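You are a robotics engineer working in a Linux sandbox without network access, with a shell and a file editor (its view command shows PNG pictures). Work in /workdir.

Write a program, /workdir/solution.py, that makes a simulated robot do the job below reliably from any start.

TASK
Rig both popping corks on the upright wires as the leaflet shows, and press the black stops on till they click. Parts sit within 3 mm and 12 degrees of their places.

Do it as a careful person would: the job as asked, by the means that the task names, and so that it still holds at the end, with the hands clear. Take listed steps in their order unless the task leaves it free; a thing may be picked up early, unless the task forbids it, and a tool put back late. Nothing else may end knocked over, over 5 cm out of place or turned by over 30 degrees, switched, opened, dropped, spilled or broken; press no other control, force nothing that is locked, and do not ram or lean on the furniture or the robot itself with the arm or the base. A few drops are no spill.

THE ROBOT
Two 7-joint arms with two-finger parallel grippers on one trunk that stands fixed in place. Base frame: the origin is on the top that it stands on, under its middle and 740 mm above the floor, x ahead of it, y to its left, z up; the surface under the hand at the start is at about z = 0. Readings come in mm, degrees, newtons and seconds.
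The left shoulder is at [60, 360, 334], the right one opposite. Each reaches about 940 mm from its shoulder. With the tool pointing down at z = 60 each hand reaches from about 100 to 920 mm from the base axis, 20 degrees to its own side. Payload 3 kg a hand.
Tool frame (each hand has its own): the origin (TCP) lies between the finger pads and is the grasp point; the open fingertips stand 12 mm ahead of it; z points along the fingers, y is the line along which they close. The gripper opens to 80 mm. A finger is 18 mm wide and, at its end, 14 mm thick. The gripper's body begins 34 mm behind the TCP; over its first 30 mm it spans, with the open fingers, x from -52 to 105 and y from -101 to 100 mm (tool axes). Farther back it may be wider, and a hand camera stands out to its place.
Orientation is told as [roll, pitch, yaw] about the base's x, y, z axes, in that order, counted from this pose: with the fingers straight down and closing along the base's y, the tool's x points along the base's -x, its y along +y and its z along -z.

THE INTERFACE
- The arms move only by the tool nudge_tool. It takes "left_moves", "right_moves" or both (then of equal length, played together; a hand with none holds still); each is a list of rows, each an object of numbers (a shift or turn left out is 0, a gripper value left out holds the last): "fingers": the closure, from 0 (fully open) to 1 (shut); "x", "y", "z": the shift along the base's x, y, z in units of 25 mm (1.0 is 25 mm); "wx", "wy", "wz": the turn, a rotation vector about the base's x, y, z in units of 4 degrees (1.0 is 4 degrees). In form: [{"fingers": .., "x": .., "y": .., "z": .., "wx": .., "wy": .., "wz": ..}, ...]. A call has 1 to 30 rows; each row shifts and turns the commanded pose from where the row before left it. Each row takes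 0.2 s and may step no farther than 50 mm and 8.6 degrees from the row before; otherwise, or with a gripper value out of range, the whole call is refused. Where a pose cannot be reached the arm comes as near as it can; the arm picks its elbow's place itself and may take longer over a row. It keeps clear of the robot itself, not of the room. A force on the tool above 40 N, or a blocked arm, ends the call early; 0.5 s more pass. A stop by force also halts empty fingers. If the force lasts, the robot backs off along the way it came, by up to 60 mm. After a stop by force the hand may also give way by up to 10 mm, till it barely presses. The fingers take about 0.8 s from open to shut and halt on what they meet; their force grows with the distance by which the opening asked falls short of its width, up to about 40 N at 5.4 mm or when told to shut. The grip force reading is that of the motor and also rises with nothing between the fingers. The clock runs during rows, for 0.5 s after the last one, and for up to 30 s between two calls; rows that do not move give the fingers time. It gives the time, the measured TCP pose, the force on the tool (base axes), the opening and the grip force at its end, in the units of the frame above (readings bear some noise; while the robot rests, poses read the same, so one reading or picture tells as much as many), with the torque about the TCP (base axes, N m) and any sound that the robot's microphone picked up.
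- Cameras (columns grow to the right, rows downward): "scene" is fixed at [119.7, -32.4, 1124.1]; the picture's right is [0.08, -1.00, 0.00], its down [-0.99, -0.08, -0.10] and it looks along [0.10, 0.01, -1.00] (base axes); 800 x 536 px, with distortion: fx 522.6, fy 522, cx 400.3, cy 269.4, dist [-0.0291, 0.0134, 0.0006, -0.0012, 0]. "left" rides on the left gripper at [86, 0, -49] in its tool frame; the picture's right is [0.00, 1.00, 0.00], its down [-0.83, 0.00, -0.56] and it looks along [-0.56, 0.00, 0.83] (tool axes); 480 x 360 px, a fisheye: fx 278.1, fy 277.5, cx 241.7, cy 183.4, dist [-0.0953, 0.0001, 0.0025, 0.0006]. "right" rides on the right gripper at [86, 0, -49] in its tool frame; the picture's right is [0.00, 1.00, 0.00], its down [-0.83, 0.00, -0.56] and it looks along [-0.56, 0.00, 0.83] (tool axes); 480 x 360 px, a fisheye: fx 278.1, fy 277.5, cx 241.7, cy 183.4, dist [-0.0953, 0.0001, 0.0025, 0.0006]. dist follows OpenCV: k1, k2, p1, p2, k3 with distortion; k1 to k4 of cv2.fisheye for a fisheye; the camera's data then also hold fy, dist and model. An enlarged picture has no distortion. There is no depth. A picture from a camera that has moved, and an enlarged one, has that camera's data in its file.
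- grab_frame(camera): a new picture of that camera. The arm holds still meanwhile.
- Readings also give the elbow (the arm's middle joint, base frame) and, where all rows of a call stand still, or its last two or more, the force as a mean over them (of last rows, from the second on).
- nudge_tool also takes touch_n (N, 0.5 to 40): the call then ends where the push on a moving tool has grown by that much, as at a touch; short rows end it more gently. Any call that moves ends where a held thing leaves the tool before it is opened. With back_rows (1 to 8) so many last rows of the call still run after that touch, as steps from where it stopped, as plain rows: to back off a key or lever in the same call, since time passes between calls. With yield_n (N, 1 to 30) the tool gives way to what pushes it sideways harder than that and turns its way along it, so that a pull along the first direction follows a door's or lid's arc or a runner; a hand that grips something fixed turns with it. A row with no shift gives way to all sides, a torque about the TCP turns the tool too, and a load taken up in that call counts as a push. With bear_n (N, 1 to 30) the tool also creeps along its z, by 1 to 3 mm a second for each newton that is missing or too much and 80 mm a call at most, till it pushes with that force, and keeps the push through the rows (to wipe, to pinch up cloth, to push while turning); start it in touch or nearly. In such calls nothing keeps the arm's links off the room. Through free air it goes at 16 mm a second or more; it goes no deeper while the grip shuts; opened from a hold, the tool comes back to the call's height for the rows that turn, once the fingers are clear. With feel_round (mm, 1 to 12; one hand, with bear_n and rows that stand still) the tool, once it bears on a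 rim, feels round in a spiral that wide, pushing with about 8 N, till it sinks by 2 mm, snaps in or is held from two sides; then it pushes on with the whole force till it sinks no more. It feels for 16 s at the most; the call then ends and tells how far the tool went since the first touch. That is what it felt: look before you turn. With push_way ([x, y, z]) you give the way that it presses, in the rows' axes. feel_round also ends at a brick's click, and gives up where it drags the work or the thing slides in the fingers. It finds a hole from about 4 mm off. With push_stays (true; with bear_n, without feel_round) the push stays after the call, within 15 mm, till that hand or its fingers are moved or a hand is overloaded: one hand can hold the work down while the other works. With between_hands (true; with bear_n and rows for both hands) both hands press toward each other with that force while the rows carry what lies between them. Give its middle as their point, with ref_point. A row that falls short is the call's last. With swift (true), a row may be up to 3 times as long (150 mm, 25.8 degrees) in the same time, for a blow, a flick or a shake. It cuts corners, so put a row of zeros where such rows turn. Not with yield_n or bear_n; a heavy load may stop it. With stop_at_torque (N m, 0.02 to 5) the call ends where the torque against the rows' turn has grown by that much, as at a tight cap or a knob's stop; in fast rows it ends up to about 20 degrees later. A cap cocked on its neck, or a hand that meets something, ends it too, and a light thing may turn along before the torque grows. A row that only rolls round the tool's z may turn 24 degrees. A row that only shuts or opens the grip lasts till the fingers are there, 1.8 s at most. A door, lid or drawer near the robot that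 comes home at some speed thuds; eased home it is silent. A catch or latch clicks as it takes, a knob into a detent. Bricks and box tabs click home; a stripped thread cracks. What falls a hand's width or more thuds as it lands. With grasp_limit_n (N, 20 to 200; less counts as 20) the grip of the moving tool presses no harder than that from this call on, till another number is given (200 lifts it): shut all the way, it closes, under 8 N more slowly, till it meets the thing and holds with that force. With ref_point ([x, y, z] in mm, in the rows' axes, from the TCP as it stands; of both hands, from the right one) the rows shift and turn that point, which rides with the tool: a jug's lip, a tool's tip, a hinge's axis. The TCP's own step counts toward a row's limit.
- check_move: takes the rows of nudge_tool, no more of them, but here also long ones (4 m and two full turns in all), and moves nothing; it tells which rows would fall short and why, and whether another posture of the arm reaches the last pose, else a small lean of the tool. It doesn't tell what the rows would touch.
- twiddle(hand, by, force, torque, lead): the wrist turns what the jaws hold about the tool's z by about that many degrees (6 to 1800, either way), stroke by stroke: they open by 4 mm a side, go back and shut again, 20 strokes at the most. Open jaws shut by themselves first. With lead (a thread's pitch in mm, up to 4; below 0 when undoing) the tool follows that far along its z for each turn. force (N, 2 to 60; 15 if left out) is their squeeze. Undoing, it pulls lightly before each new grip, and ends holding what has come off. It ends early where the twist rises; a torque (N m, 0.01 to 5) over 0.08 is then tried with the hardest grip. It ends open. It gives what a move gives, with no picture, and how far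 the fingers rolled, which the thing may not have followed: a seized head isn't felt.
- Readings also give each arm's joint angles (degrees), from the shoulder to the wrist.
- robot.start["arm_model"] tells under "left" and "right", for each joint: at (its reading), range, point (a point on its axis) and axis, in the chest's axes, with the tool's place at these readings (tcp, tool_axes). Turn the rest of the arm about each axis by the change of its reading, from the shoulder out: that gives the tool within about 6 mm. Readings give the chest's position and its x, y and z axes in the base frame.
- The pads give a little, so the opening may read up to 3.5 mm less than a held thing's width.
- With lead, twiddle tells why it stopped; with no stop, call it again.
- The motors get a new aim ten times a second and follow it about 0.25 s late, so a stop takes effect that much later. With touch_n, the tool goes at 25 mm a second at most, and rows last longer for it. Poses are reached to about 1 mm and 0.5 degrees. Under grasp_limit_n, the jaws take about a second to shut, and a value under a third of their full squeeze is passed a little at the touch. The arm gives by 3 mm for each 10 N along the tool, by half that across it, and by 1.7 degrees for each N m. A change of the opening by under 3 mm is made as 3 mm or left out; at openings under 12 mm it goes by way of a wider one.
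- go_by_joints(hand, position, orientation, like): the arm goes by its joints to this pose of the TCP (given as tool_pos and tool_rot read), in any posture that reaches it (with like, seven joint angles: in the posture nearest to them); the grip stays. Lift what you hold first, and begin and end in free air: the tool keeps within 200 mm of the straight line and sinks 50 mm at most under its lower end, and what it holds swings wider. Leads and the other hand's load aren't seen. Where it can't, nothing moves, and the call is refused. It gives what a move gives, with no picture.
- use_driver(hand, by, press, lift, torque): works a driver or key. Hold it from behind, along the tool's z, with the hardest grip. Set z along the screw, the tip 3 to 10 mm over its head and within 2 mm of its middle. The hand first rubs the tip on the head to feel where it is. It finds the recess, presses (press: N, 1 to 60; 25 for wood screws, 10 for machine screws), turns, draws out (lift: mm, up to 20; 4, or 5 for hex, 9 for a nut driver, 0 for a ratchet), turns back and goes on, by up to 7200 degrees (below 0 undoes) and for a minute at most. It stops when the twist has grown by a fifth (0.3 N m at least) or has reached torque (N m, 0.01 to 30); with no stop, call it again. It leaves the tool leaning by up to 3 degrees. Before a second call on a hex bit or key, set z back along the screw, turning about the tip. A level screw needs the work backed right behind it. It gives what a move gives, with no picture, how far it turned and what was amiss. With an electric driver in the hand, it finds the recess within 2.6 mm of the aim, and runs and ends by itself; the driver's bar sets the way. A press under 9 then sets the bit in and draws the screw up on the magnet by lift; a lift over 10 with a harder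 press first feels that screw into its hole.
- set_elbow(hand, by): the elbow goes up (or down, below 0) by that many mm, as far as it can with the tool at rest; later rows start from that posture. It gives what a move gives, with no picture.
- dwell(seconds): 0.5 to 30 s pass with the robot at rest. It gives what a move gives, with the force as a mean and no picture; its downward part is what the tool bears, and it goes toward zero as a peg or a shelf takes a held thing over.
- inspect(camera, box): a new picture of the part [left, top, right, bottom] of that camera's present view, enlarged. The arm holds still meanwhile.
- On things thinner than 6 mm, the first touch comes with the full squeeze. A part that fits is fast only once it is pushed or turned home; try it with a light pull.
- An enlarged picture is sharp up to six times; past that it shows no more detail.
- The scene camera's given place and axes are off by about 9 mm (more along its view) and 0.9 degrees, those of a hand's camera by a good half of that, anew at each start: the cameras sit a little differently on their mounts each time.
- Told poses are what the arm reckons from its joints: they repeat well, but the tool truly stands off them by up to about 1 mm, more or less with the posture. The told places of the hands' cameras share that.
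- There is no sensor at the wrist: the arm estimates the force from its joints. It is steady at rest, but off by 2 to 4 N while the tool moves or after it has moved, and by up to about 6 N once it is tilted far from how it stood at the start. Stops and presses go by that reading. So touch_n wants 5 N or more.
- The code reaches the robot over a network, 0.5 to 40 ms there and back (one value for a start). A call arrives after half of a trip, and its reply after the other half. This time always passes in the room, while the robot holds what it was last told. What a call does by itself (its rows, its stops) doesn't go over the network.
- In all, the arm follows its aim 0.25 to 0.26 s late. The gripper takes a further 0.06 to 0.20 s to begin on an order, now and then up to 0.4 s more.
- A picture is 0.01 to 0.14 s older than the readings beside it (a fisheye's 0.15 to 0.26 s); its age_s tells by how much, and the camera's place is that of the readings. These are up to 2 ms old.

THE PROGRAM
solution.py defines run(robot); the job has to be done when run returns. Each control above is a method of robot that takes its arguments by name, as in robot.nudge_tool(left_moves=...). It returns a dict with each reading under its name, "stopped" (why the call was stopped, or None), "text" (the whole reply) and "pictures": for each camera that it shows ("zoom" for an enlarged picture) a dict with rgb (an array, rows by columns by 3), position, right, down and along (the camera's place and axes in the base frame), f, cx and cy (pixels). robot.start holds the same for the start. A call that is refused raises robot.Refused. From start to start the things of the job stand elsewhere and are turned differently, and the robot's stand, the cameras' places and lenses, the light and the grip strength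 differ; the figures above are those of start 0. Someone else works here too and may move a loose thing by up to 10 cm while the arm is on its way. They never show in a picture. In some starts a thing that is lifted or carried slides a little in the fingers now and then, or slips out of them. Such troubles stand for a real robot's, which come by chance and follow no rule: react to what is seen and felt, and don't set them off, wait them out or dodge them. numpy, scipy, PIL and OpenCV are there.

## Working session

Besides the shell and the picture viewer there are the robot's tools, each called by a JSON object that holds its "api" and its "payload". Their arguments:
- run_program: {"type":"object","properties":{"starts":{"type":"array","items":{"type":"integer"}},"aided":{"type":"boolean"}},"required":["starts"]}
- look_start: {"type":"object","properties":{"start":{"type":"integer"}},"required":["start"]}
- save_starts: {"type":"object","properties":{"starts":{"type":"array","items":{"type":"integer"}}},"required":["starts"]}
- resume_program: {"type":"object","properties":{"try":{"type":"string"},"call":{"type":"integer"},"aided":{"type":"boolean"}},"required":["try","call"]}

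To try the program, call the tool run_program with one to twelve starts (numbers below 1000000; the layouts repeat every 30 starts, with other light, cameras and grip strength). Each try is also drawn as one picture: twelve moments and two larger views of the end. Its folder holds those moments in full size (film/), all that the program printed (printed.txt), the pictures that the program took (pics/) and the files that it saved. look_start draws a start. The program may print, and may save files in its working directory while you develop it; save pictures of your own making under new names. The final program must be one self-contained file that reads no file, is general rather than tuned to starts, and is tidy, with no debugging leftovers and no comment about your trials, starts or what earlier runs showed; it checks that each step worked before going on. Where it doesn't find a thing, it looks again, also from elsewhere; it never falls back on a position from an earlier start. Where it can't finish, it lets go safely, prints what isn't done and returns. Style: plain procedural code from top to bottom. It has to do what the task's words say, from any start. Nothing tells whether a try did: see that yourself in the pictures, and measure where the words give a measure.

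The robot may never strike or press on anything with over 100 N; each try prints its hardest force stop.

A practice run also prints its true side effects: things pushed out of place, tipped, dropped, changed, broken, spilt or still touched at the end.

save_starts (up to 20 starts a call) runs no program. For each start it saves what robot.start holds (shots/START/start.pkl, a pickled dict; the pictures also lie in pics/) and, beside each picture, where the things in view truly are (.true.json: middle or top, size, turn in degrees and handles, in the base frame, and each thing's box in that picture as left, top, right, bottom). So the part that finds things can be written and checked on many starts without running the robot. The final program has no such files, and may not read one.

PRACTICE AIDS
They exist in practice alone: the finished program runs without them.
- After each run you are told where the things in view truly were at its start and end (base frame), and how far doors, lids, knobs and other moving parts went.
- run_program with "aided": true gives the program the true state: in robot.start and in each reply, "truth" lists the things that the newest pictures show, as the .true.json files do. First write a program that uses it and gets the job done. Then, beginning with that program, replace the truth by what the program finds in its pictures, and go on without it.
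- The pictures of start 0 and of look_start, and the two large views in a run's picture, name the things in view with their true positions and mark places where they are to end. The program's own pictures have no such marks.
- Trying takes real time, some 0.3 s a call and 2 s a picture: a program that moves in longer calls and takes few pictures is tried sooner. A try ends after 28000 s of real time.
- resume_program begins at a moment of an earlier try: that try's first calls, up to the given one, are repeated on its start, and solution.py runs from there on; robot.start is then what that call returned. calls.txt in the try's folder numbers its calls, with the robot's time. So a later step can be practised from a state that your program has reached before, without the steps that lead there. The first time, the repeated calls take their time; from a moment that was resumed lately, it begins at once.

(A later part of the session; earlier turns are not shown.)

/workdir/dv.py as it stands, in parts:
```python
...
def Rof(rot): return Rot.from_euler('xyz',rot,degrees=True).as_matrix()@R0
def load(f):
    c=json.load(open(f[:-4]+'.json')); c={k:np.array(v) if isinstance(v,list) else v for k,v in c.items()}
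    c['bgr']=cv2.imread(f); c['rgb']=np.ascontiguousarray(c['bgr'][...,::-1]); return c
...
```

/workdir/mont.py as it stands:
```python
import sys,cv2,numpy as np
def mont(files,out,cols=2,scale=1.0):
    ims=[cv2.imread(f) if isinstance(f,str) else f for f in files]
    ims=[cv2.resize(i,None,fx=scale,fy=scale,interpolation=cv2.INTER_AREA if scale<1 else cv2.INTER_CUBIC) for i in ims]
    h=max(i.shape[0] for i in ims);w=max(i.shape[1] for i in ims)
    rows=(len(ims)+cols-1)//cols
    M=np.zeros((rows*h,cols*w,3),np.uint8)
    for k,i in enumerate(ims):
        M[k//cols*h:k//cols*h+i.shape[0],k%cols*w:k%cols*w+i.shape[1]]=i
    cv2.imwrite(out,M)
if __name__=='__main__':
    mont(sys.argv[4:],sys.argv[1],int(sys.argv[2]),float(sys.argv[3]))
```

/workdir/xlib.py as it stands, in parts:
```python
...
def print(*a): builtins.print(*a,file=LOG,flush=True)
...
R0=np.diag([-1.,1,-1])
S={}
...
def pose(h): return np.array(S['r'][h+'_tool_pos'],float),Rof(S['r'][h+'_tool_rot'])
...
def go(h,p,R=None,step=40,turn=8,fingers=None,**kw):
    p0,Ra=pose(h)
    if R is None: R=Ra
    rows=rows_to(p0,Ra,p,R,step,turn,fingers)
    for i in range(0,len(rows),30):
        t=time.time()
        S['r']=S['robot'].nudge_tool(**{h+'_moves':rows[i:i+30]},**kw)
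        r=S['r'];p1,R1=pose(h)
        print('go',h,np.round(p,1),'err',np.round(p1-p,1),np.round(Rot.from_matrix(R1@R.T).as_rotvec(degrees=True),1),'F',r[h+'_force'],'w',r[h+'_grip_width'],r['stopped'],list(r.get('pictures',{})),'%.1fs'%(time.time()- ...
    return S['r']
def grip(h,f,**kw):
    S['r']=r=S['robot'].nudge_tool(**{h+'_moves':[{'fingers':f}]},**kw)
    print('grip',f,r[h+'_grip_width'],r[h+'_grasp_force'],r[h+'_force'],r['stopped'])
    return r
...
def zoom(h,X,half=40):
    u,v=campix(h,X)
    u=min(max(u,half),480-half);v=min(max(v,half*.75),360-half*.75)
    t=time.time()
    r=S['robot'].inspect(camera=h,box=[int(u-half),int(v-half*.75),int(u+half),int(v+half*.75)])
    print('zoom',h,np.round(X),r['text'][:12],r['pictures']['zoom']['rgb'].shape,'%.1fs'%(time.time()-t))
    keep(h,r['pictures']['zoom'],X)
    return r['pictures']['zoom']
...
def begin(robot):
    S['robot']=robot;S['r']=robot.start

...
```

View /workdir/v/a.png

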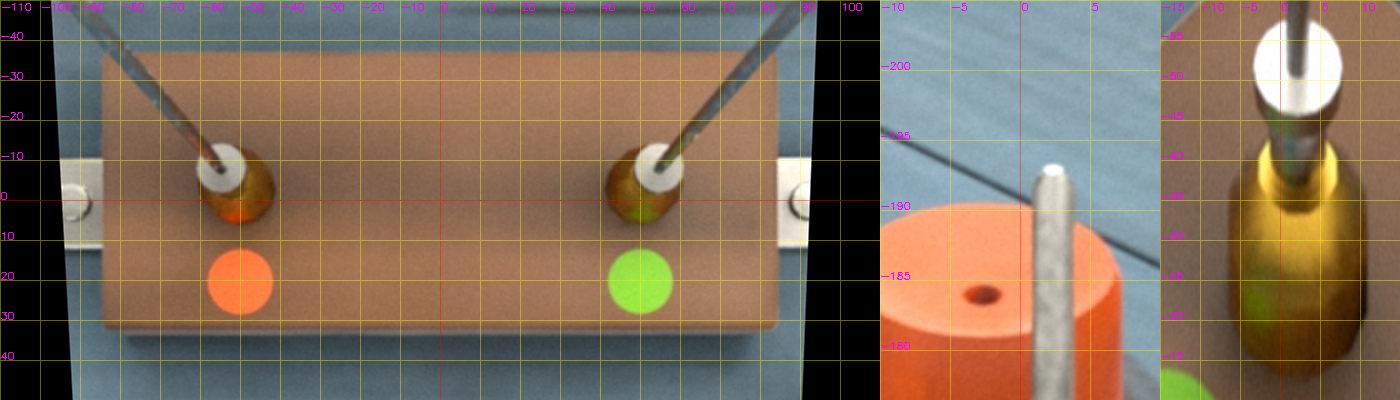

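```bash
cd /workdir; cat > k1.py <<'E'
from dv import *
import pickle
st=pickle.load(open('shots/0/start.pkl','rb'))
D=pickle.load(open('runs/007_start0/data.pkl','rb'))
m=st['arm_model']['right'];P0=np.array(m['point'])+[0,0,334];A0=np.array(m['axis']);q0=np.array(m['at']);lim=np.array(m['range'])
T0=np.array(m['tcp'])+[0,0,334];RT=np.array(m['tool_axes']).T
def fk(q):
    R=np.eye(3);t=np.zeros(3);P=[];A=[]
    for i in range(7):
        p=R@P0[i]+t;a=R@A0[i];P.append(p);A.append(a)
        M=Rot.from_rotvec(a/np.linalg.norm(a)*(q[i]-q0[i]),degrees=True).as_matrix();R=M@R;t=M@(t-p)+p
    return np.array(P),np.array(A),R@T0+t,R@RT
def track(q,p1,R1,w,k,ref):
    _,_,p0,Ra=fk(q);rv=Rot.from_matrix(R1@Ra.T).as_rotvec();n=int(max(np.linalg.norm(p1-p0)/40,np.degrees(np.linalg.norm(rv))/8))*2+2
    for s in np.linspace(0,1,n+1)[1:]:
      for it in range(2):
        P,A,p,R=fk(q);e=np.r_[(p0+s*(p1-p0)-p)/1000,Rot.from_matrix(Rot.from_rotvec(rv*s).as_matrix()@Ra@R.T).as_rotvec()]
        J=np.r_[np.cross(A,p-P).T/1000,A.T];Jp=np.diag(w)@np.linalg.pinv(J@np.diag(w))
        q=q+np.degrees(Jp@e)+(np.eye(7)-Jp@J)@(ref-q)*k
    return q
for k,ref in [(0,q0),(.02,q0),(.1,q0),(.02,lim.mean(1))]:
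  print(k)
  for a,b in zip(D[0:18:3],D[3:21:3]):
    q=np.array(a['r']['right_joint angles']);qb=np.array(b['r']['right_joint angles'])
    print(np.round(track(q,np.array(b['r']['right_tool_pos']),Rof(b['r']['right_tool_rot']),np.ones(7),k,ref)-qb,1),np.round(fk(qb)[2]-b['r']['right_tool_pos'],1))
E
python3 k1.py
```

```text
0
[ 0.3  0.1 -0.3 -0.  -0.1 -0.1  0.2] [-0.1 -0.3 -0.3]
[ 0.1  0.1 -0.1 -0.  -0.2 -0.   0.1] [ 0.1 -0.1  0.2]
[-1.1  0.3  1.2 -0.   1.   0.  -0.7] [ 0.3 -0.1  0.7]
[ 1.1 -0.1 -1.1  0.  -0.1 -0.   0.2] [ 0.1 -0.1 -0.2]
[ 1.4 -0.  -1.4 -0.  -0.2  0.1  0.2] [-0.2  0.6  0.3]
[-75.9  58.2  58.8   5.5  55.5 -33.6 -37.9] [ 0.2  0.2 -0.1]
0.02
[ 0.4  0.1 -0.4 -0.  -0.2 -0.1  0.3] [-0.1 -0.3 -0.3]
[ 0.1  0.1 -0.1 -0.  -0.2 -0.   0.1] [ 0.1 -0.1  0.2]
[-2.   0.5  2.2 -0.   1.7  0.  -1.2] [ 0.3 -0.1  0.7]
[-7.2  0.4  7.1  0.   1.2  0.  -0.8] [ 0.1 -0.1 -0.2]
[-10.9   0.3  10.7   0.1   1.6  -0.2  -1.1] [-0.2  0.6  0.3]
[-100.9   58.4   83.5    5.6   57.6  -33.8  -39.5] [ 0.2  0.2 -0.1]
0.1
[ 0.5  0.1 -0.5 -0.  -0.3 -0.1  0.3] [-0.1 -0.3 -0.3]
[ 0.2  0.1 -0.2 -0.  -0.2 -0.   0.1] [ 0.1 -0.1  0.2]
[-4.3  0.8  4.6 -0.   3.4  0.1 -2.5] [ 0.3 -0.1  0.7]
[-23.5   0.8  23.2  -0.    3.5   0.2  -2.5] [ 0.1 -0.1 -0.2]
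[-28.7   0.4  28.3   0.1   4.   -0.4  -2.9] [-0.2  0.6  0.3]
[-110.7   58.2   93.3    5.6   58.4  -33.9  -40.1] [ 0.2  0.2 -0.1]
0.02
[-2.6 -0.7  2.7 -0.1  1.8  0.2 -1.2] [-0.1 -0.3 -0.3]
[-5.1 -0.5  6.2 -0.2  6.2  0.6 -4.4] [ 0.1 -0.1  0.2]
[-8.9  1.4  9.6 -0.1  6.9  0.3 -5.1] [ 0.3 -0.1  0.7]
[-13.4   0.6  13.2  -0.    2.1   0.1  -1.5] [ 0.1 -0.1 -0.2]
[-14.6   0.4  14.3   0.1   2.1  -0.2  -1.5] [-0.2  0.6  0.3]
[-107.4   58.3   90.     5.6   58.1  -33.8  -39.9] [ 0.2  0.2 -0.1]
```

```bash
cd /workdir; python3 - <<'E'
s=open('xlib.py').read()
s=s.replace("        t=time.time()\n        S['r']=S['robot'].nudge","        t=time.time()\n        c=S['robot'].check_move(**{h+'_moves':rows[i:i+30]})\n        if 'short' in c['text']: print(c['text']); raise SystemExit\n        S['r']=S['robot'].nudge")
s=s.replace("r['stopped'],list(r.get('pictures',{})),","r['stopped'],r[h+'_joint angles'],extra(r),")
s=s.replace("r[h+'_force'],r['stopped'])","r[h+'_force'],r['stopped'],extra(r))")
s+='''
def extra(r): return {k:v for k,v in r.items() if not k.startswith(('left_','right_','chest','right joints','left joints')) and k not in('text','pictures','truth','stopped')}
def true(name):
    r=S['robot'].grab_frame(camera='scene'); r2=S['robot'].grab_frame(camera='right')
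    print([(t['centre'],t['tilt'],t['yaw']) for t in r['truth']+r2['truth'] if name in t['name']])
'''
open('xlib.py','w').write(s)
E
cat > x1.py <<'E'
def run(robot):
    begin(robot);h='right'
    go('left',[400,400,350])
    go(h,[400,-200,350])
    W=np.array([390,-59.7,192])
    go(h,[330,-109,250],R0,fingers=.55)
    go(h,[332,-109,40])
    go(h,[332,-109,12],step=15)
    p,R=pose(h);zoom(h,p,60)
    grip(h,1);zoom(h,p,60)
    go(h,[332,-109,60]);p,R=pose(h);zoom(h,p,60);true('brass')
    go(h,[332,-109,230]);go(h,W+[0,0,25]);p,R=pose(h);zoom(h,p,60);true('brass')
    go(h,W+[0,0,-10],step=5,touch_n=8);p,R=pose(h);zoom(h,p,60);true('brass')
    grip(h,.6);zoom(h,p,60)
    go(h,W+[0,0,50]);zoom(h,W-[0,0,140],40);true('brass')
    # table touch
    go(h,[300,-100,250],fingers=.8);go(h,[300,-100,30]);go(h,[300,-100,0],step=2,touch_n=5);go(h,[300,-100,250],fingers=0)
    # cork
    go(h,[546,-227,250],Rof([0,0,60]));go(h,[546,-227,56]);p,R=pose(h);zoom(h,p,100)
    grip(h,1);zoom(h,p,100)
    go(h,[546,-227,280]);go(h,W+[0,0,70],R0);p,R=pose(h);zoom(h,p+[0,0,-25],100);true('orange')
    go(h,W+[0,0,20],step=5,touch_n=8);p,R=pose(h);zoom(h,p+[0,0,-25],100);true('orange')
    grip(h,0);go(h,W+[0,0,80]);true('orange')
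    # stop
    go(h,[249,18,272],Rof([0,0,100]),fingers=.55);go(h,[249,18,272],Rof([0,0,199]))
    go(h,[248,17.6,40]);go(h,[248,17.6,10.5],step=10);p,R=pose(h);zoom(h,p,60)
    grip(h,1);zoom(h,p,60)
    go(h,[248,17.6,280]);p,R=pose(h);zoom(h,p,60);true('stop')
E
cat xlib.py x1.py > solution.py
```

```text
(no output)
```

{"api": "run_program", "payload": {"starts": [0], "aided": true}}

```text
start 0: the program ran to its end; ended at 50 s after 85 calls; force stops 1, the hardest at 40 N; side effects: pc stop0 is still touched; picture: runs/008_start0/film.png
truly, at the start (base frame, mm): egg weight middle [254.0, 246.0, 11.0], turned -106.0 degrees; brass bead middle [362.0, -431.0, 7.0], turned 117.0 degrees; orange popping cork middle [546.0, -227.0, 33.0], turned 45.0 degrees; red bead middle [165.0, -229.0, 7.0], turned 94.0 degrees; egg weight middle [514.0, 166.0, 11.0], turned 99.0 degrees; brass bead middle [330.0, -109.0, 7.0], turned -175.0 degrees; green popping cork middle [137.0, 75.0, 33.0], turned 79.0 degrees; blue bead middle [205.0, 235.0, 7.0], turned 49.0 degrees; line stop middle [249.0, 18.0, 7.0], turned 19.0 degrees; line stop middle [520.0, -141.0, 7.0], turned 87.0 degrees; cork peg board middle [380.0, 225.0, 9.0], turned -90.0 degrees; cork leaflet middle [669.0, 81.0, 133.0], turned -85.0 degrees; bead peg board middle [380.0, -245.0, 9.0], turned -90.0 degrees
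truly, at the end (base frame, mm): egg weight middle [254.0, 246.0, 11.0], turned -106.0 degrees; brass bead middle [362.0, -431.0, 7.0], turned 117.0 degrees; orange popping cork middle [390.0, -60.0, 96.0], turned -15.0 degrees; red bead middle [165.0, -229.0, 7.0], turned 94.0 degrees; egg weight middle [514.0, 166.0, 11.0], turned 99.0 degrees; brass bead middle [389.0, -60.0, 57.0], turned -174.0 degrees; green popping cork middle [137.0, 75.0, 33.0], turned 79.0 degrees; blue bead middle [205.0, 235.0, 7.0], turned 49.0 degrees; line stop middle [249.0, 17.0, 274.0], turned -73.0 degrees; line stop middle [520.0, -141.0, 7.0], turned 87.0 degrees; cork peg board middle [380.0, 225.0, 9.0], turned -90.0 degrees; bead peg board middle [380.0, -245.0, 9.0], turned -90.0 degrees
```

```bash
cd /workdir; grep -v zoom runs/008_start0/log.txt | sed -e 's/go right //' -e "s/'clock': //" -e 's/  */ /g' -e 's/\] \[[-0-9. ]*\] F/] F/' -e 's/None \[[-0-9., ]*\]//'| cut -c1-260; python3 mont.py v/a.png 5 0.8 runs/008_start0/pics/*zoom.png
```

```text
go left [400 400 350] err [-0.9 0.1 -0.2] F [-0.7, -0.5, -0.3] w 80.0  {1.1} 0.9s
[ 400 -200 350] err [-0.3 -0.6 -0.1] F [1.7, -0.2, 1.4] w 80.0  {2.8} 1.1s
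[ 330 -109 250] err [0. 0.1 0.3] F [1.0, -2.6, 1.0] w 35.9  {4.1} 0.9s
[ 332 -109 40] err [-0.6 0.5 -0.3] F [0.6, -0.9, 2.3] w 35.9  {5.8} 1.2s
[ 332 -109 12] err [ 1.3 -0.7 0.4] F [2.1, -1.4, 5.9] w 35.9  {6.8} 1.1s
grip 1 12.5 40.2 [0.3, -1.9, 5.7] None {7.9}
[ 332 -109 60] err [ 0.1 -0.1 -0.4] F [0.8, 1.7, 1.7] w 12.5  {8.8} 1.3s
[([362.0, -431.0, 7.0], 0, 117.0), ([329.0, -109.0, 54.0], 0, -175.0), ([329.0, -109.0, 54.0], 0, -175.0)]
[ 332 -109 230] err [-0.6 -0.3 -0.3] F [-0.8, 0.3, 1.0] w 12.5  {10.4} 2.1s
[390. -59.7 217. ] err [0.9 0.2 0.2] F [0.7, 0.7, 1.9] w 12.5  {11.3} 1.2s
[([388.0, -60.0, 211.0], 0, -175.0), ([362.0, -431.0, 7.0], 0, 117.0), ([388.0, -60.0, 211.0], 0, -175.0)]
[390. -59.7 182. ] err [ 1.7 -0.3 9.5] F [4.3, -1.0, 1.8] w 12.5 stopped in row 8 (right hand): the force on the tool changed by as much as was asked; the commanded pose now lies on the row's line, as far along as the tool got [15.7, -4.3, 26.8, 146.8, 3.1, 36
[([362.0, -431.0, 7.0], 0, 117.0), ([389.0, -60.0, 186.0], 0, -175.0), ([362.0, -431.0, 7.0], 0, 117.0), ([389.0, -60.0, 186.0], 0, -175.0)]
grip 0.6 31.6 0.0 [0.6, -1.5, 1.8] None {15.0, 'heard': 'thud'}
[390. -59.7 242. ] err [-2. 0.3 0.4] F [2.2, -1.3, 0.9] w 31.6  {15.9} 0.6s
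[([362.0, -431.0, 7.0], 0, 117.0), ([389.0, -60.0, 57.0], 0, -174.0), ([362.0, -431.0, 7.0], 0, 117.0), ([389.0, -60.0, 57.0], 0, -174.0)]
[ 300 -100 250] err [ 0.6 0.3 -0.2] F [1.0, -0.7, 1.9] w 15.6  {17.2} 0.7s
[ 300 -100 30] err [0.2 0.6 0.1] F [0.2, -0.3, 3.1] w 15.6  {19.0} 1.1s
[ 300 -100 0] err [ 0. -0.2 12.5] F [0.0, -2.2, 2.1] w 15.6 stopped in row 11 (right hand): the force on the tool changed by as much as was asked; the commanded pose now lies on the row's line, as far along as the tool got [33.9, 20.6, 4.0, 157.9, -39.4, 2.0, 
[ 300 -100 250] err [-0.2 0.2 -0.1] F [-0.3, -1.2, 0.7] w 80.0  {23.5} 1.4s
[ 546 -227 250] err [ 1.1 -0.6 -0.3] F [1.9, -2.7, 2.0] w 80.0  {25.9} 1.3s
[ 546 -227 56] err [-0.4 0.6 0.4] F [0.9, -1.3, 2.7] w 80.0  {27.4} 0.9s
grip 1 39.8 40.1 [1.9, -1.3, 2.3] None {29.2}
[ 546 -227 280] err [-0.5 0.3 1.3] F [0.2, 2.4, 0.7] w 39.8  {31.1} 2.1s
[390. -59.7 262. ] err [ 0.5 -0.1 -1.1] F [2.0, -1.0, 0.1] w 39.8  {33.2} 2.4s
[([391.0, -60.0, 238.0], 0, -15.0), ([391.0, -60.0, 238.0], 0, -15.0)]
[390. -59.7 212. ] err [0. 0.7 0.3] F [0.5, -0.8, 1.0] w 39.8  {35.8} 2.9s
[([390.0, -59.0, 189.0], 0, -15.0), ([390.0, -59.0, 189.0], 0, -15.0)]
grip 0 80.0 0.1 [0.4, -0.7, 1.0] None {37.0, 'heard': 'thud'}
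[390. -59.7 272. ] err [-0.8 -0.2 0.6] F [0.2, -0.2, 1.5] w 80.0  {37.9} 0.6s
[([390.0, -60.0, 96.0], 0, -15.0), ([390.0, -60.0, 96.0], 0, -15.0)]
[249 18 272] err [ 0.4 -0.6 -0.5] F [0.5, 0.3, -0.7] w 35.9  {41.0} 1.7s
[249 18 272] err [ 0.3 -0.1 -0.5] F [0.2, -1.9, 3.1] w 35.9  {44.1} 2.0s
[248. 17.6 40. ] err [0.1 0.1 0.4] F [0.9, -1.3, 1.7] w 35.9  {45.8} 1.5s
[248. 17.6 10.5] err [ 0.2 -0.2 2. ] F [-0.7, -2.6, 4.9] w 35.9 stopped in row 3 (right hand): the force on the tool passed its limit at 40 N (the readings are from after the stop); the commanded pose is now the measured one [56.5, 24.0, 4.1, 148.7, -13.7, 7.4
grip 1 12.1 39.9 [0.5, -0.7, 1.9] None {48.3, 'stops so far': '1, the hardest at 40 N'}
[248. 17.6 280. ] err [ 0.1 -0.5 -0.1] F [0.7, 1.5, 3.0] w 12.1  {50.2, 'stops so far': '1, the hardest at 40 N'} 3.0s
[([249.0, 17.0, 274.0], 90, -73.0), ([520.0, -141.0, 7.0], 90, 87.0), ([249.0, 17.0, 274.0], 90, -73.0), ([520.0, -141.0, 7.0], 90, 87.0)]
```

View /workdir/v/a.png

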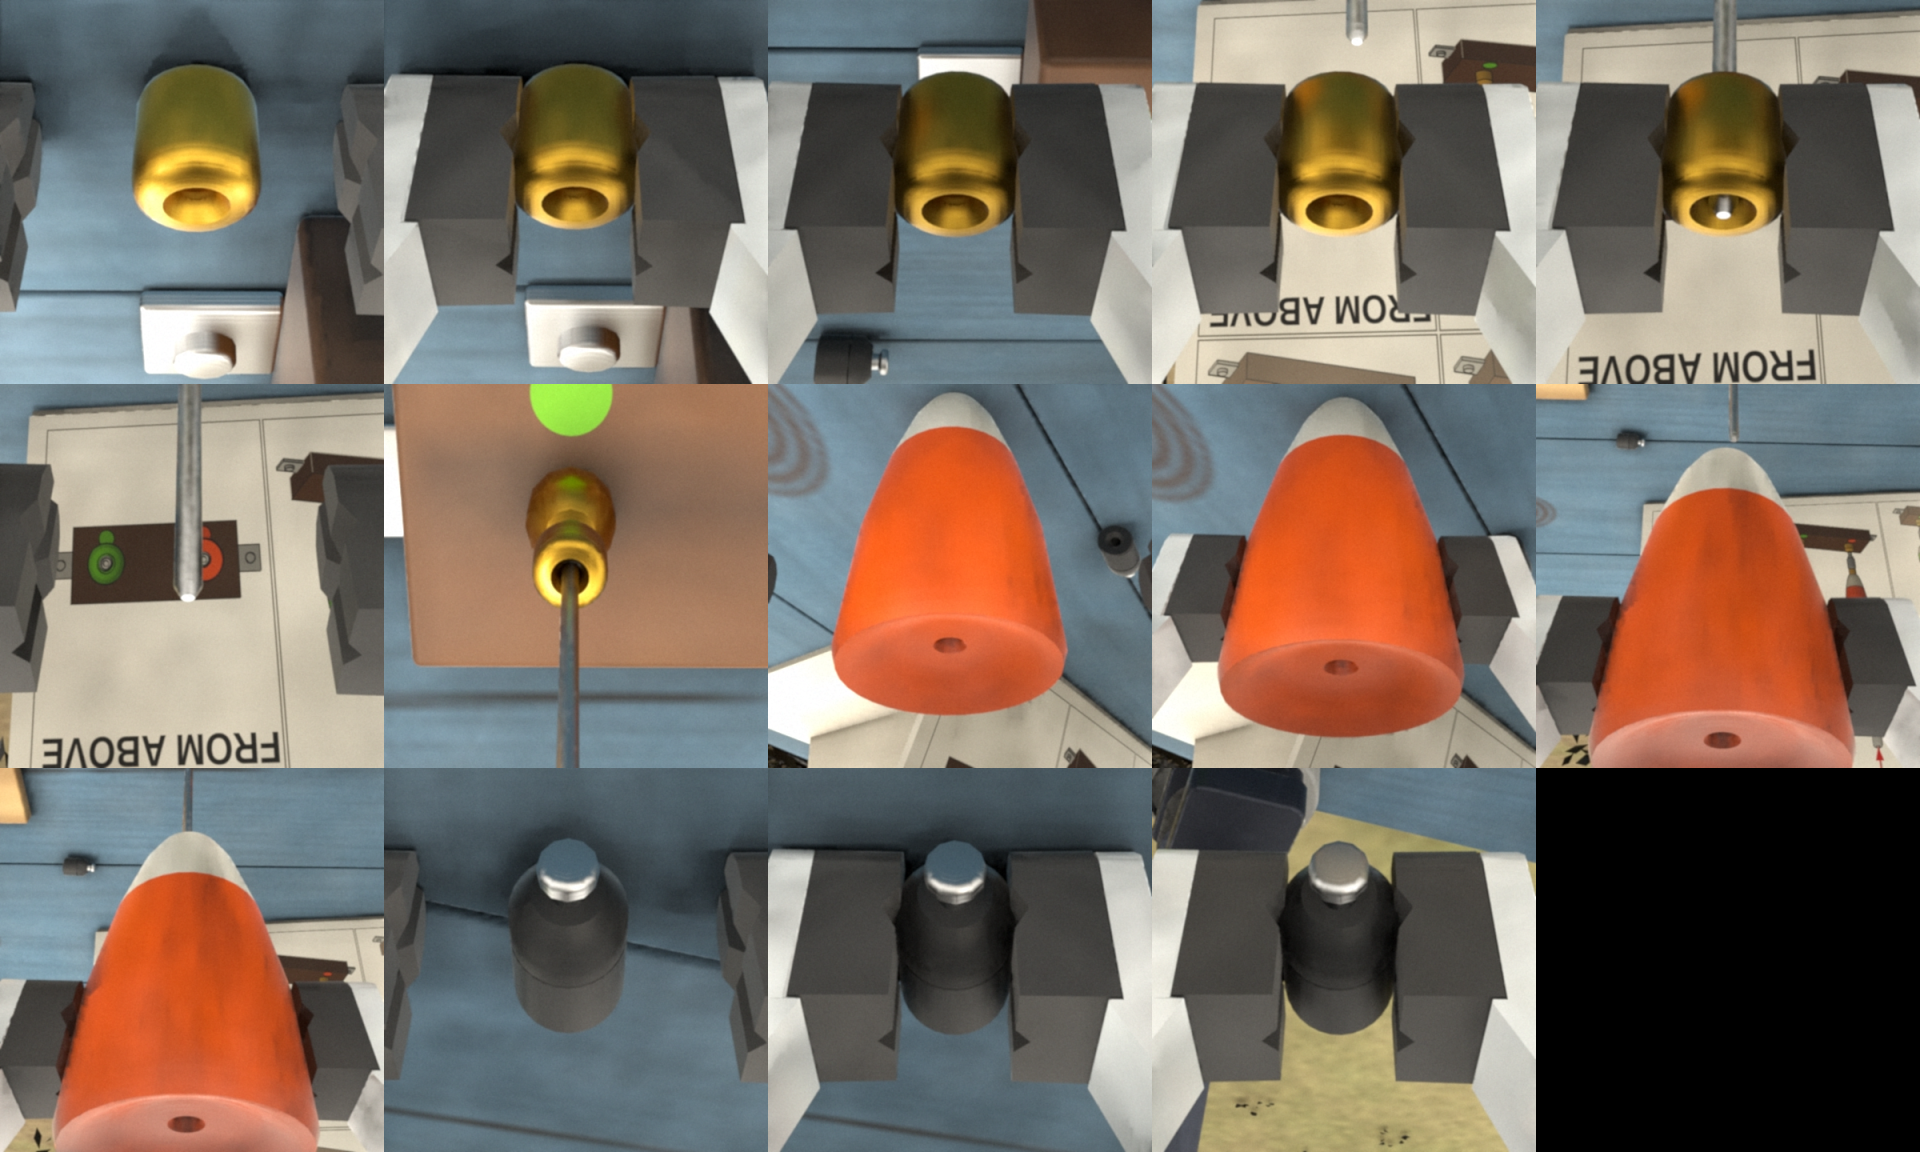

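```bash
cd /workdir; python3 -c "
from dv import *
import pickle
np.set_printoptions(suppress=True,linewidth=200)
ims=[];T=[]
for s in range(30):
    st=pickle.load(open(f'shots/{s}/start.pkl','rb'));o=[]
    for h in 'left','right':
        p=st['pictures'][h];R=Rof(st[h+'_tool_rot'])
        o+=list(R.T@(p['position']-st[h+'_tool_pos']))+list(R.T@p['along'])+[p['f'],p['cx'],p['cy'],p['dist'][0],p['rgb'].shape[0]]
    o+=list(st['chest position'])+st['arm_model']['left']['point'][0]+st['arm_model']['left']['range'][6]+st['arm_model']['right']['range'][6]
    T.append(o)
    ims.append(st['pictures']['right']['rgb'][...,::-1].copy())
T=np.array(T);print(T.min(0).round(3));print(T.max(0).round(3))
mont(ims,'v/a.png',6,0.55)
"
```

```text
[  85.2     -0.715  -49.5     -0.564   -0.002    0.826  278.1    241.7    183.4     -0.095  360.      84.185   -1.8    -49.299   -0.564   -0.002    0.826  278.1    241.7    183.4     -0.095  360.
   -0.3     -0.1    333.8     60.     360.       0.    -209.     119.    -209.     119.   ]
[  86.815    0.998  -48.7     -0.561    0.001    0.828  278.1    241.7    183.4     -0.095  360.      87.7      1.8    -48.4     -0.561    0.002    0.828  278.1    241.7    183.4     -0.095  360.
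    0.1      0.2    334.3     60.     360.       0.    -209.     119.    -209.     119.   ]
```

View /workdir/v/a.png

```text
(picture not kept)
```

```bash
cd /workdir; mkdir -p src; cat > src/a_core.py <<'E'
"""Rig both popping corks on the upright wires, in the order that the leaflet shows.

Lengths are in mm and angles in degrees, in the base frame. A tool pose is [x, y, z, yaw, pitch]:
the jaws always close along a level line. A part's pose is its middle and its axis (foot to top).
"""
import itertools

import cv2
import numpy as np
from scipy.ndimage import map_coordinates
from scipy.optimize import least_squares, minimize
from scipy.spatial.transform import Rotation

SIDE = {'left': 1, 'right': -1}
OTHER = {'left': 'right', 'right': 'left'}
UP = np.array([0., 0., 1.])
FINGERS_DOWN = np.diag([-1., 1., -1.])

# The hand camera as told, in tool axes: its place, and its right, down and along as columns.
CAMERA_AT = np.array([86., 0., -49.])
CAMERA_AXES = np.array([[0, 1, 0], [-.8273, 0, -.5618], [-.5618, 0, .8273]]).T

job = {}  # all that is known about the robot and the table during one run


class Setback(Exception):
    """A step didn't go as planned."""


# ---------------------------------------------------------------- geometry

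def unit(v):
    return v / np.linalg.norm(v, axis=-1, keepdims=True)


def heading(yaw):
    """The level unit vector at this angle from the base's x."""
    return np.array([np.cos(np.radians(yaw)), np.sin(np.radians(yaw)), 0.])


def bearing(v):
    return np.degrees(np.arctan2(v[1], v[0]))


def turned(yaw, pitch=0.):
    """The matrix that pitches about y and then yaws about z."""
    c, s, cp, sp = np.cos(np.radians(yaw)), np.sin(np.radians(yaw)), np.cos(np.radians(pitch)), np.sin(np.radians(pitch))
    return np.array([[c * cp, -s, c * sp], [s * cp, c, s * sp], [-sp, 0., cp]])


def tool_axes(pose):
    return turned(pose[3], pose[4]) @ FINGERS_DOWN


def shifted(pose, by):
    return np.r_[pose[:3] + by, pose[3:]]


def between(start, end, step, turn):
    """Evenly spaced poses that lead from start to end, the end included."""
    change = end - start
    count = int(np.ceil(max(np.linalg.norm(change[:3]) / step, np.linalg.norm(change[3:]) / turn, 1)))
    return [start + change * k / count for k in range(1, count + 1)]


def along_path(start, poses, step, turn):
    return [p for a, b in zip([start, *poses], poses) for p in between(a, b, step, turn)]


# ---------------------------------------------------------------- moving

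def measured(hand):
    """The tool's place and axes by the last readings."""
    reply = job['reply']
    axes = Rotation.from_euler('xyz', reply[hand + '_tool_rot'], degrees=True).as_matrix() @ FINGERS_DOWN
    return np.array(reply[hand + '_tool_pos'], float), axes


def grip_width(hand):
    return job['reply'][hand + '_grip_width']


def adopt_measured(hand):
    """Take the measured pose as the commanded one, as the robot does after a stop."""
    arm = job[hand]
    place, axes = measured(hand)
    yaw = bearing(axes[:, 1]) - 90
    yaw += 360 * round((arm['pose'][3] - yaw) / 360)
    pitch = np.degrees(np.arctan2(axes[2, 0], -axes[2, 2]))
    arm['pose'], arm['axes'] = np.r_[place, yaw, pitch], axes


def rows_for(hand, poses):
    rows, place, axes = [], job[hand]['pose'][:3], job[hand]['axes']
    for pose in poses:
        turn = Rotation.from_matrix(tool_axes(pose) @ axes.T).as_rotvec(degrees=True)
        rows.append(dict(zip(('x', 'y', 'z', 'wx', 'wy', 'wz'), np.r_[(pose[:3] - place) / 25, turn / 4].tolist())))
        place, axes = pose[:3], tool_axes(pose)
    return rows


def move(hand, poses, step=40, width=None, **options):
    """Go through the poses and come to rest. Gives False where the robot stopped on the way."""
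    arm = job[hand]
    steps = along_path(arm['pose'], poses, step, 8) + [poses[-1]] * 2
    for first in range(0, len(steps), 30):
        rows = rows_for(hand, steps[first:first + 30])
        if width is not None:
            rows[0]['fingers'] = 1 - width / 80
        job['reply'] = job['robot'].nudge_tool(**{hand + '_moves': rows}, **options)
        arm['pose'] = steps[first + len(rows) - 1]
        arm['axes'] = tool_axes(arm['pose'])
        place, axes = measured(hand)
        short = np.linalg.norm(place - arm['pose'][:3]) > 12 or np.abs(axes - arm['axes']).max() > .1
        if job['reply']['stopped'] or short:
            adopt_measured(hand)
            return False
    return True


def set_jaws(hand, width):
    job['reply'] = job['robot'].nudge_tool(**{hand + '_moves': [{'fingers': 1 - width / 80}]})


# ---------------------------------------------------------------- pictures

def camera_of(view, mount=None):
    """Place and axes of the camera that took the view; mount is its shift and turn from the told ones."""
    mount = job[view['hand']]['mount'] if mount is None else mount
    axes = view['axes'] @ CAMERA_AXES @ Rotation.from_rotvec(mount[3:], degrees=True).as_matrix()
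    return view['place'] + view['axes'] @ (CAMERA_AT + mount[:3]), axes


def project(view, points):
    eye, axes = view['camera']
    seen = (points - eye) @ axes
    return seen[..., :2] / np.maximum(seen[..., 2:], 1.) * view['f'] + view['centre']


def on_level(view, pixels, z):
    """Where the rays of these pixels meet the level z."""
    eye, axes = view['camera']
    rays = (np.asarray(pixels) - view['centre']) / view['f'] @ axes[:, :2].T + axes[:, 2]
    return eye + rays * (z - eye[2]) / rays[..., 2:]


def look(hand, point, radius):
    """An enlarged picture of what lies within the radius of the point."""
    place, axes = measured(hand)
    eye, camera = camera_of({'hand': hand, 'place': place, 'axes': axes})
    seen = (point - eye) @ camera
    half = max(radius * np.linalg.norm(seen) / seen[2] ** 2, .14)
    ends = seen[:2] / seen[2] + [[-half, 0], [half, 0]]
    lens = job['robot'].start['pictures'][hand]
    (left, row), (right, _) = cv2.fisheye.distortPoints(
        ends[None], np.array([[lens['f'], 0, lens['cx']], [0, lens['fy'], lens['cy']], [0, 0, 1]]), np.array(lens['dist']))[0]
    height, width = lens['rgb'].shape[:2]
    left, row = np.clip(left, 0, width - 40), np.clip(row, 10, height - 10)
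    box = [int(left), int(row) - 10, int(np.clip(right, left + 40, width)), int(row) + 10]
    picture = job['robot'].inspect(camera=hand, box=box)['pictures']['zoom']
    axes = np.column_stack([picture['right'], picture['down'], picture['along']]) @ CAMERA_AXES.T
    view = {'hand': hand, 'axes': axes, 'place': picture['position'] - axes @ CAMERA_AT + job[hand]['camera_shift'],
            'rgb': picture['rgb'], 'f': picture['f'], 'centre': np.array([picture['cx'], picture['cy']]),
            'width': grip_width(hand)}
    view['camera'] = camera_of(view)
    return view


def viewpoint(point, distance, yaw, pitch):
    """The tool pose whose camera looks straight at the point from this distance."""
    pose = np.array([0., 0., 0., yaw, pitch])
    return shifted(pose, point - tool_axes(pose) @ (CAMERA_AT + distance * CAMERA_AXES[:, 2]))


def begin(robot):
    job.clear()
    job.update(robot=robot, reply=robot.start)
    for hand in SIDE:
        place, axes = measured(hand)
        shift = place + axes @ CAMERA_AT - robot.start['pictures'][hand]['position']
        job[hand] = {'pose': np.zeros(5), 'mount': np.zeros(6), 'camera_shift': shift}
        adopt_measured(hand)
E
cat > src/dev.py <<'E'


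import pickle, time, builtins
np.set_printoptions(suppress=True, precision=2, linewidth=200)
LOG = open('log.txt', 'w')
def print(*a): builtins.print(*a, file=LOG, flush=True)
VIEWS = []; TRUTH = {}
_look = look
def look(hand, point, radius):
    v = _look(hand, point, radius); v['point'] = point; v['radius'] = radius; v['n'] = len(VIEWS)
    import sys; v['by'] = sys._getframe(1).f_code.co_name
    VIEWS.append(dict(v)); return v
def dump(**more):
    pickle.dump(dict(views=VIEWS, truth=TRUTH, **more), open('data.pkl', 'wb'))
E
cat > x1.py <<'E'
def run(robot):
    begin(robot)
    def note(r):
        for t in r['truth']: TRUTH[(t['name'],tuple(t['centre']))]=t
    note(robot.start)
    for h in SIDE:
        print(move(h,[np.array([420,SIDE[h]*400,400,0,34.])]))
    for h in SIDE:
        s=SIDE[h]
        for y in (390,130):
            print(move(h,[np.array([420,s*y,400,0,34.])]),measured(h)[0]-job[h]['pose'][:3],job['reply'][h+'_joint angles'])
            note(robot.grab_frame(camera=h))
            for tx in (190,480):
                for ty in (-140,140): look(h,np.array([tx,s*y+ty,0.]),135)['by']='tile';VIEWS[-1]['by']='tile'
            for (name,c),t in list(TRUTH.items()):
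                if 'board' in name or 'leaf' in name or abs(c[1]-s*y)>280: continue
                look(h,np.array(c),45);VIEWS[-1]['by']=name
        bs=[c for (n,c) in TRUTH if 'board' in n]
        X=np.array([340,0,22.])
        look(h,X,110);VIEWS[-1]['by']='dots'
        for yaw,pitch in ((-s*130,0),(-s*60,-10)):
            print(move(h,[viewpoint(X,430,yaw,pitch)],width=50),measured(h)[0]-job[h]['pose'][:3],job['reply'][h+'_joint angles'])
            look(h,X,130);VIEWS[-1]['by']='dots'
        look(h,measured(h)[0],42);VIEWS[-1]['by']='pads'
        print(move(h,[np.array([420,s*400,400,0,34.])],width=20))
        look(h,measured(h)[0],28);VIEWS[-1]['by']='pads'
    dump()
E
cat src/a_core.py src/dev.py x1.py > solution.py
```

```text
(no output)
```

{"api": "run_program", "payload": {"starts": [12,22], "aided": true}}

```text
start 12: the program ran to its end; ended at 32 s after 64 calls; force stops 0; side effects: none; picture: runs/009_start12/film.png
truly, at the start (base frame, mm): egg weight middle [512.0, 159.0, 11.0], turned -78.0 degrees; brass bead middle [378.0, -257.0, 7.0], turned -171.0 degrees; orange popping cork middle [291.0, -9.0, 33.0], turned -171.0 degrees; red bead middle [265.0, 145.0, 7.0], turned 87.0 degrees; egg weight middle [307.0, 149.0, 11.0], turned -120.0 degrees; brass bead middle [318.0, 78.0, 7.0], turned -111.0 degrees; green popping cork middle [496.0, 54.0, 33.0], turned 27.0 degrees; blue bead middle [256.0, 229.0, 7.0], turned -67.0 degrees; line stop middle [312.0, 191.0, 7.0], turned 109.0 degrees; line stop middle [125.0, -209.0, 7.0], turned 77.0 degrees; cork leaflet middle [682.0, 142.0, 133.0], turned -88.0 degrees; cork peg board middle [380.0, 325.0, 9.0], turned -90.0 degrees
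truly, at the end (base frame, mm): egg weight middle [512.0, 159.0, 11.0], turned -78.0 degrees; brass bead middle [378.0, -257.0, 7.0], turned -171.0 degrees; orange popping cork middle [291.0, -9.0, 33.0], turned -171.0 degrees; red bead middle [265.0, 145.0, 7.0], turned 87.0 degrees; egg weight middle [307.0, 149.0, 11.0], turned -120.0 degrees; brass bead middle [318.0, 78.0, 7.0], turned -111.0 degrees; green popping cork middle [496.0, 54.0, 33.0], turned 27.0 degrees; blue bead middle [256.0, 229.0, 7.0], turned -67.0 degrees; line stop middle [312.0, 191.0, 7.0], turned 109.0 degrees; line stop middle [125.0, -209.0, 7.0], turned 77.0 degrees; cork peg board middle [380.0, 325.0, 9.0], turned -90.0 degrees

start 22: the program ran to its end; ended at 34 s after 62 calls; force stops 0; side effects: none; picture: runs/009_start22/film.png
truly, at the start (base frame, mm): egg weight middle [345.0, 16.0, 11.0], turned -3.0 degrees; brass bead middle [229.0, -375.0, 17.0], turned -8.0 degrees; orange popping cork middle [508.0, -345.0, 33.0], turned -156.0 degrees; red bead middle [145.0, -219.0, 7.0], turned 110.0 degrees; egg weight middle [355.0, -106.0, 11.0], turned -10.0 degrees; brass bead middle [435.0, 25.0, 7.0], turned 35.0 degrees; green popping cork middle [209.0, 249.0, 33.0], turned 42.0 degrees; blue bead middle [74.0, 106.0, 7.0], turned -132.0 degrees; line stop middle [396.0, -36.0, 7.0], turned -113.0 degrees; line stop middle [413.0, -209.0, 7.0], turned 96.0 degrees; cork leaflet middle [577.0, -50.0, 133.0], turned -93.0 degrees; bead peg board middle [290.0, -395.0, 9.0], turned -112.0 degrees
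truly, at the end (base frame, mm): egg weight middle [345.0, 16.0, 11.0], turned -3.0 degrees; brass bead middle [229.0, -375.0, 17.0], turned -8.0 degrees; orange popping cork middle [508.0, -345.0, 33.0], turned -156.0 degrees; red bead middle [145.0, -219.0, 7.0], turned 110.0 degrees; egg weight middle [355.0, -106.0, 11.0], turned -10.0 degrees; brass bead middle [435.0, 25.0, 7.0], turned 35.0 degrees; green popping cork middle [209.0, 249.0, 33.0], turned 42.0 degrees; blue bead middle [74.0, 106.0, 7.0], turned -132.0 degrees; line stop middle [396.0, -36.0, 7.0], turned -113.0 degrees; line stop middle [413.0, -209.0, 7.0], turned 96.0 degrees; bead peg board middle [290.0, -395.0, 9.0], turned -112.0 degrees
```

```bash
cd /workdir; cat runs/009_start22/log.txt; python3 -c "
from mont import *
import pickle
D=pickle.load(open('runs/009_start22/data.pkl','rb'))['views']
print([(v['by'][:5],int(v['f'])) for v in D])
ims=[v['rgb'][...,::-1].copy() for v in D if v['by'] in('tile','dots','pads')]
mont(ims,'v/a.png',7,0.58)
"
```

```text
True
True
True [ 0.3  0.2 -0.1] [7.4, -12.7, -9.9, 120.3, -3.4, 106.0, -1.8]
True [-0.7  0.5 -0.2] [19.1, -3.9, 6.1, 111.6, 14.3, 103.2, 24.2]
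True [-0.1   1.62 -0.14] [33.0, -16.7, -0.8, 137.4, -0.2, 59.1, -97.7]
True [ 0.14  0.59 -0.36] [11.4, -75.7, 32.6, 173.5, 39.4, 74.1, -46.7]
True
True [ 0.  -0.5  0.4] [-3.1, -12.3, -0.5, 120.2, -2.0, 106.2, -3.6]
True [ 0.1 -0.1  0.1] [9.6, -3.7, 15.2, 111.3, 14.8, 103.6, 23.9]
True [ 0.9  -0.82 -0.04] [25.3, -16.6, 6.5, 137.1, 2.3, 59.3, -99.7]
True [-0.46 -0.79  0.44] [13.7, -74.2, 30.6, 173.5, 36.8, 72.8, -44.6]
True
[('tile', 766), ('tile', 756), ('tile', 813), ('tile', 811), ('green', 1652), ('tile', 771), ('tile', 758), ('tile', 813), ('tile', 811), ('egg w', 1699), ('egg w', 1684), ('brass', 1712), ('green', 1658), ('blue ', 1693), ('line ', 1706), ('dots', 968), ('dots', 793), ('dots', 793), ('pads', 448), ('pads', 671), ('tile', 775), ('tile', 764), ('tile', 812), ('tile', 811), ('brass', 1699), ('orang', 1693), ('red b', 1620), ('line ', 1715), ('tile', 769), ('tile', 757), ('tile', 812), ('tile', 808), ('egg w', 1706), ('brass', 1612), ('orang', 1649), ('red b', 1678), ('egg w', 1709), ('brass', 1696), ('blue ', 1480), ('line ', 1703), ('line ', 1696), ('dots', 971), ('dots', 798), ('dots', 793), ('pads', 448), ('pads', 671)]
```

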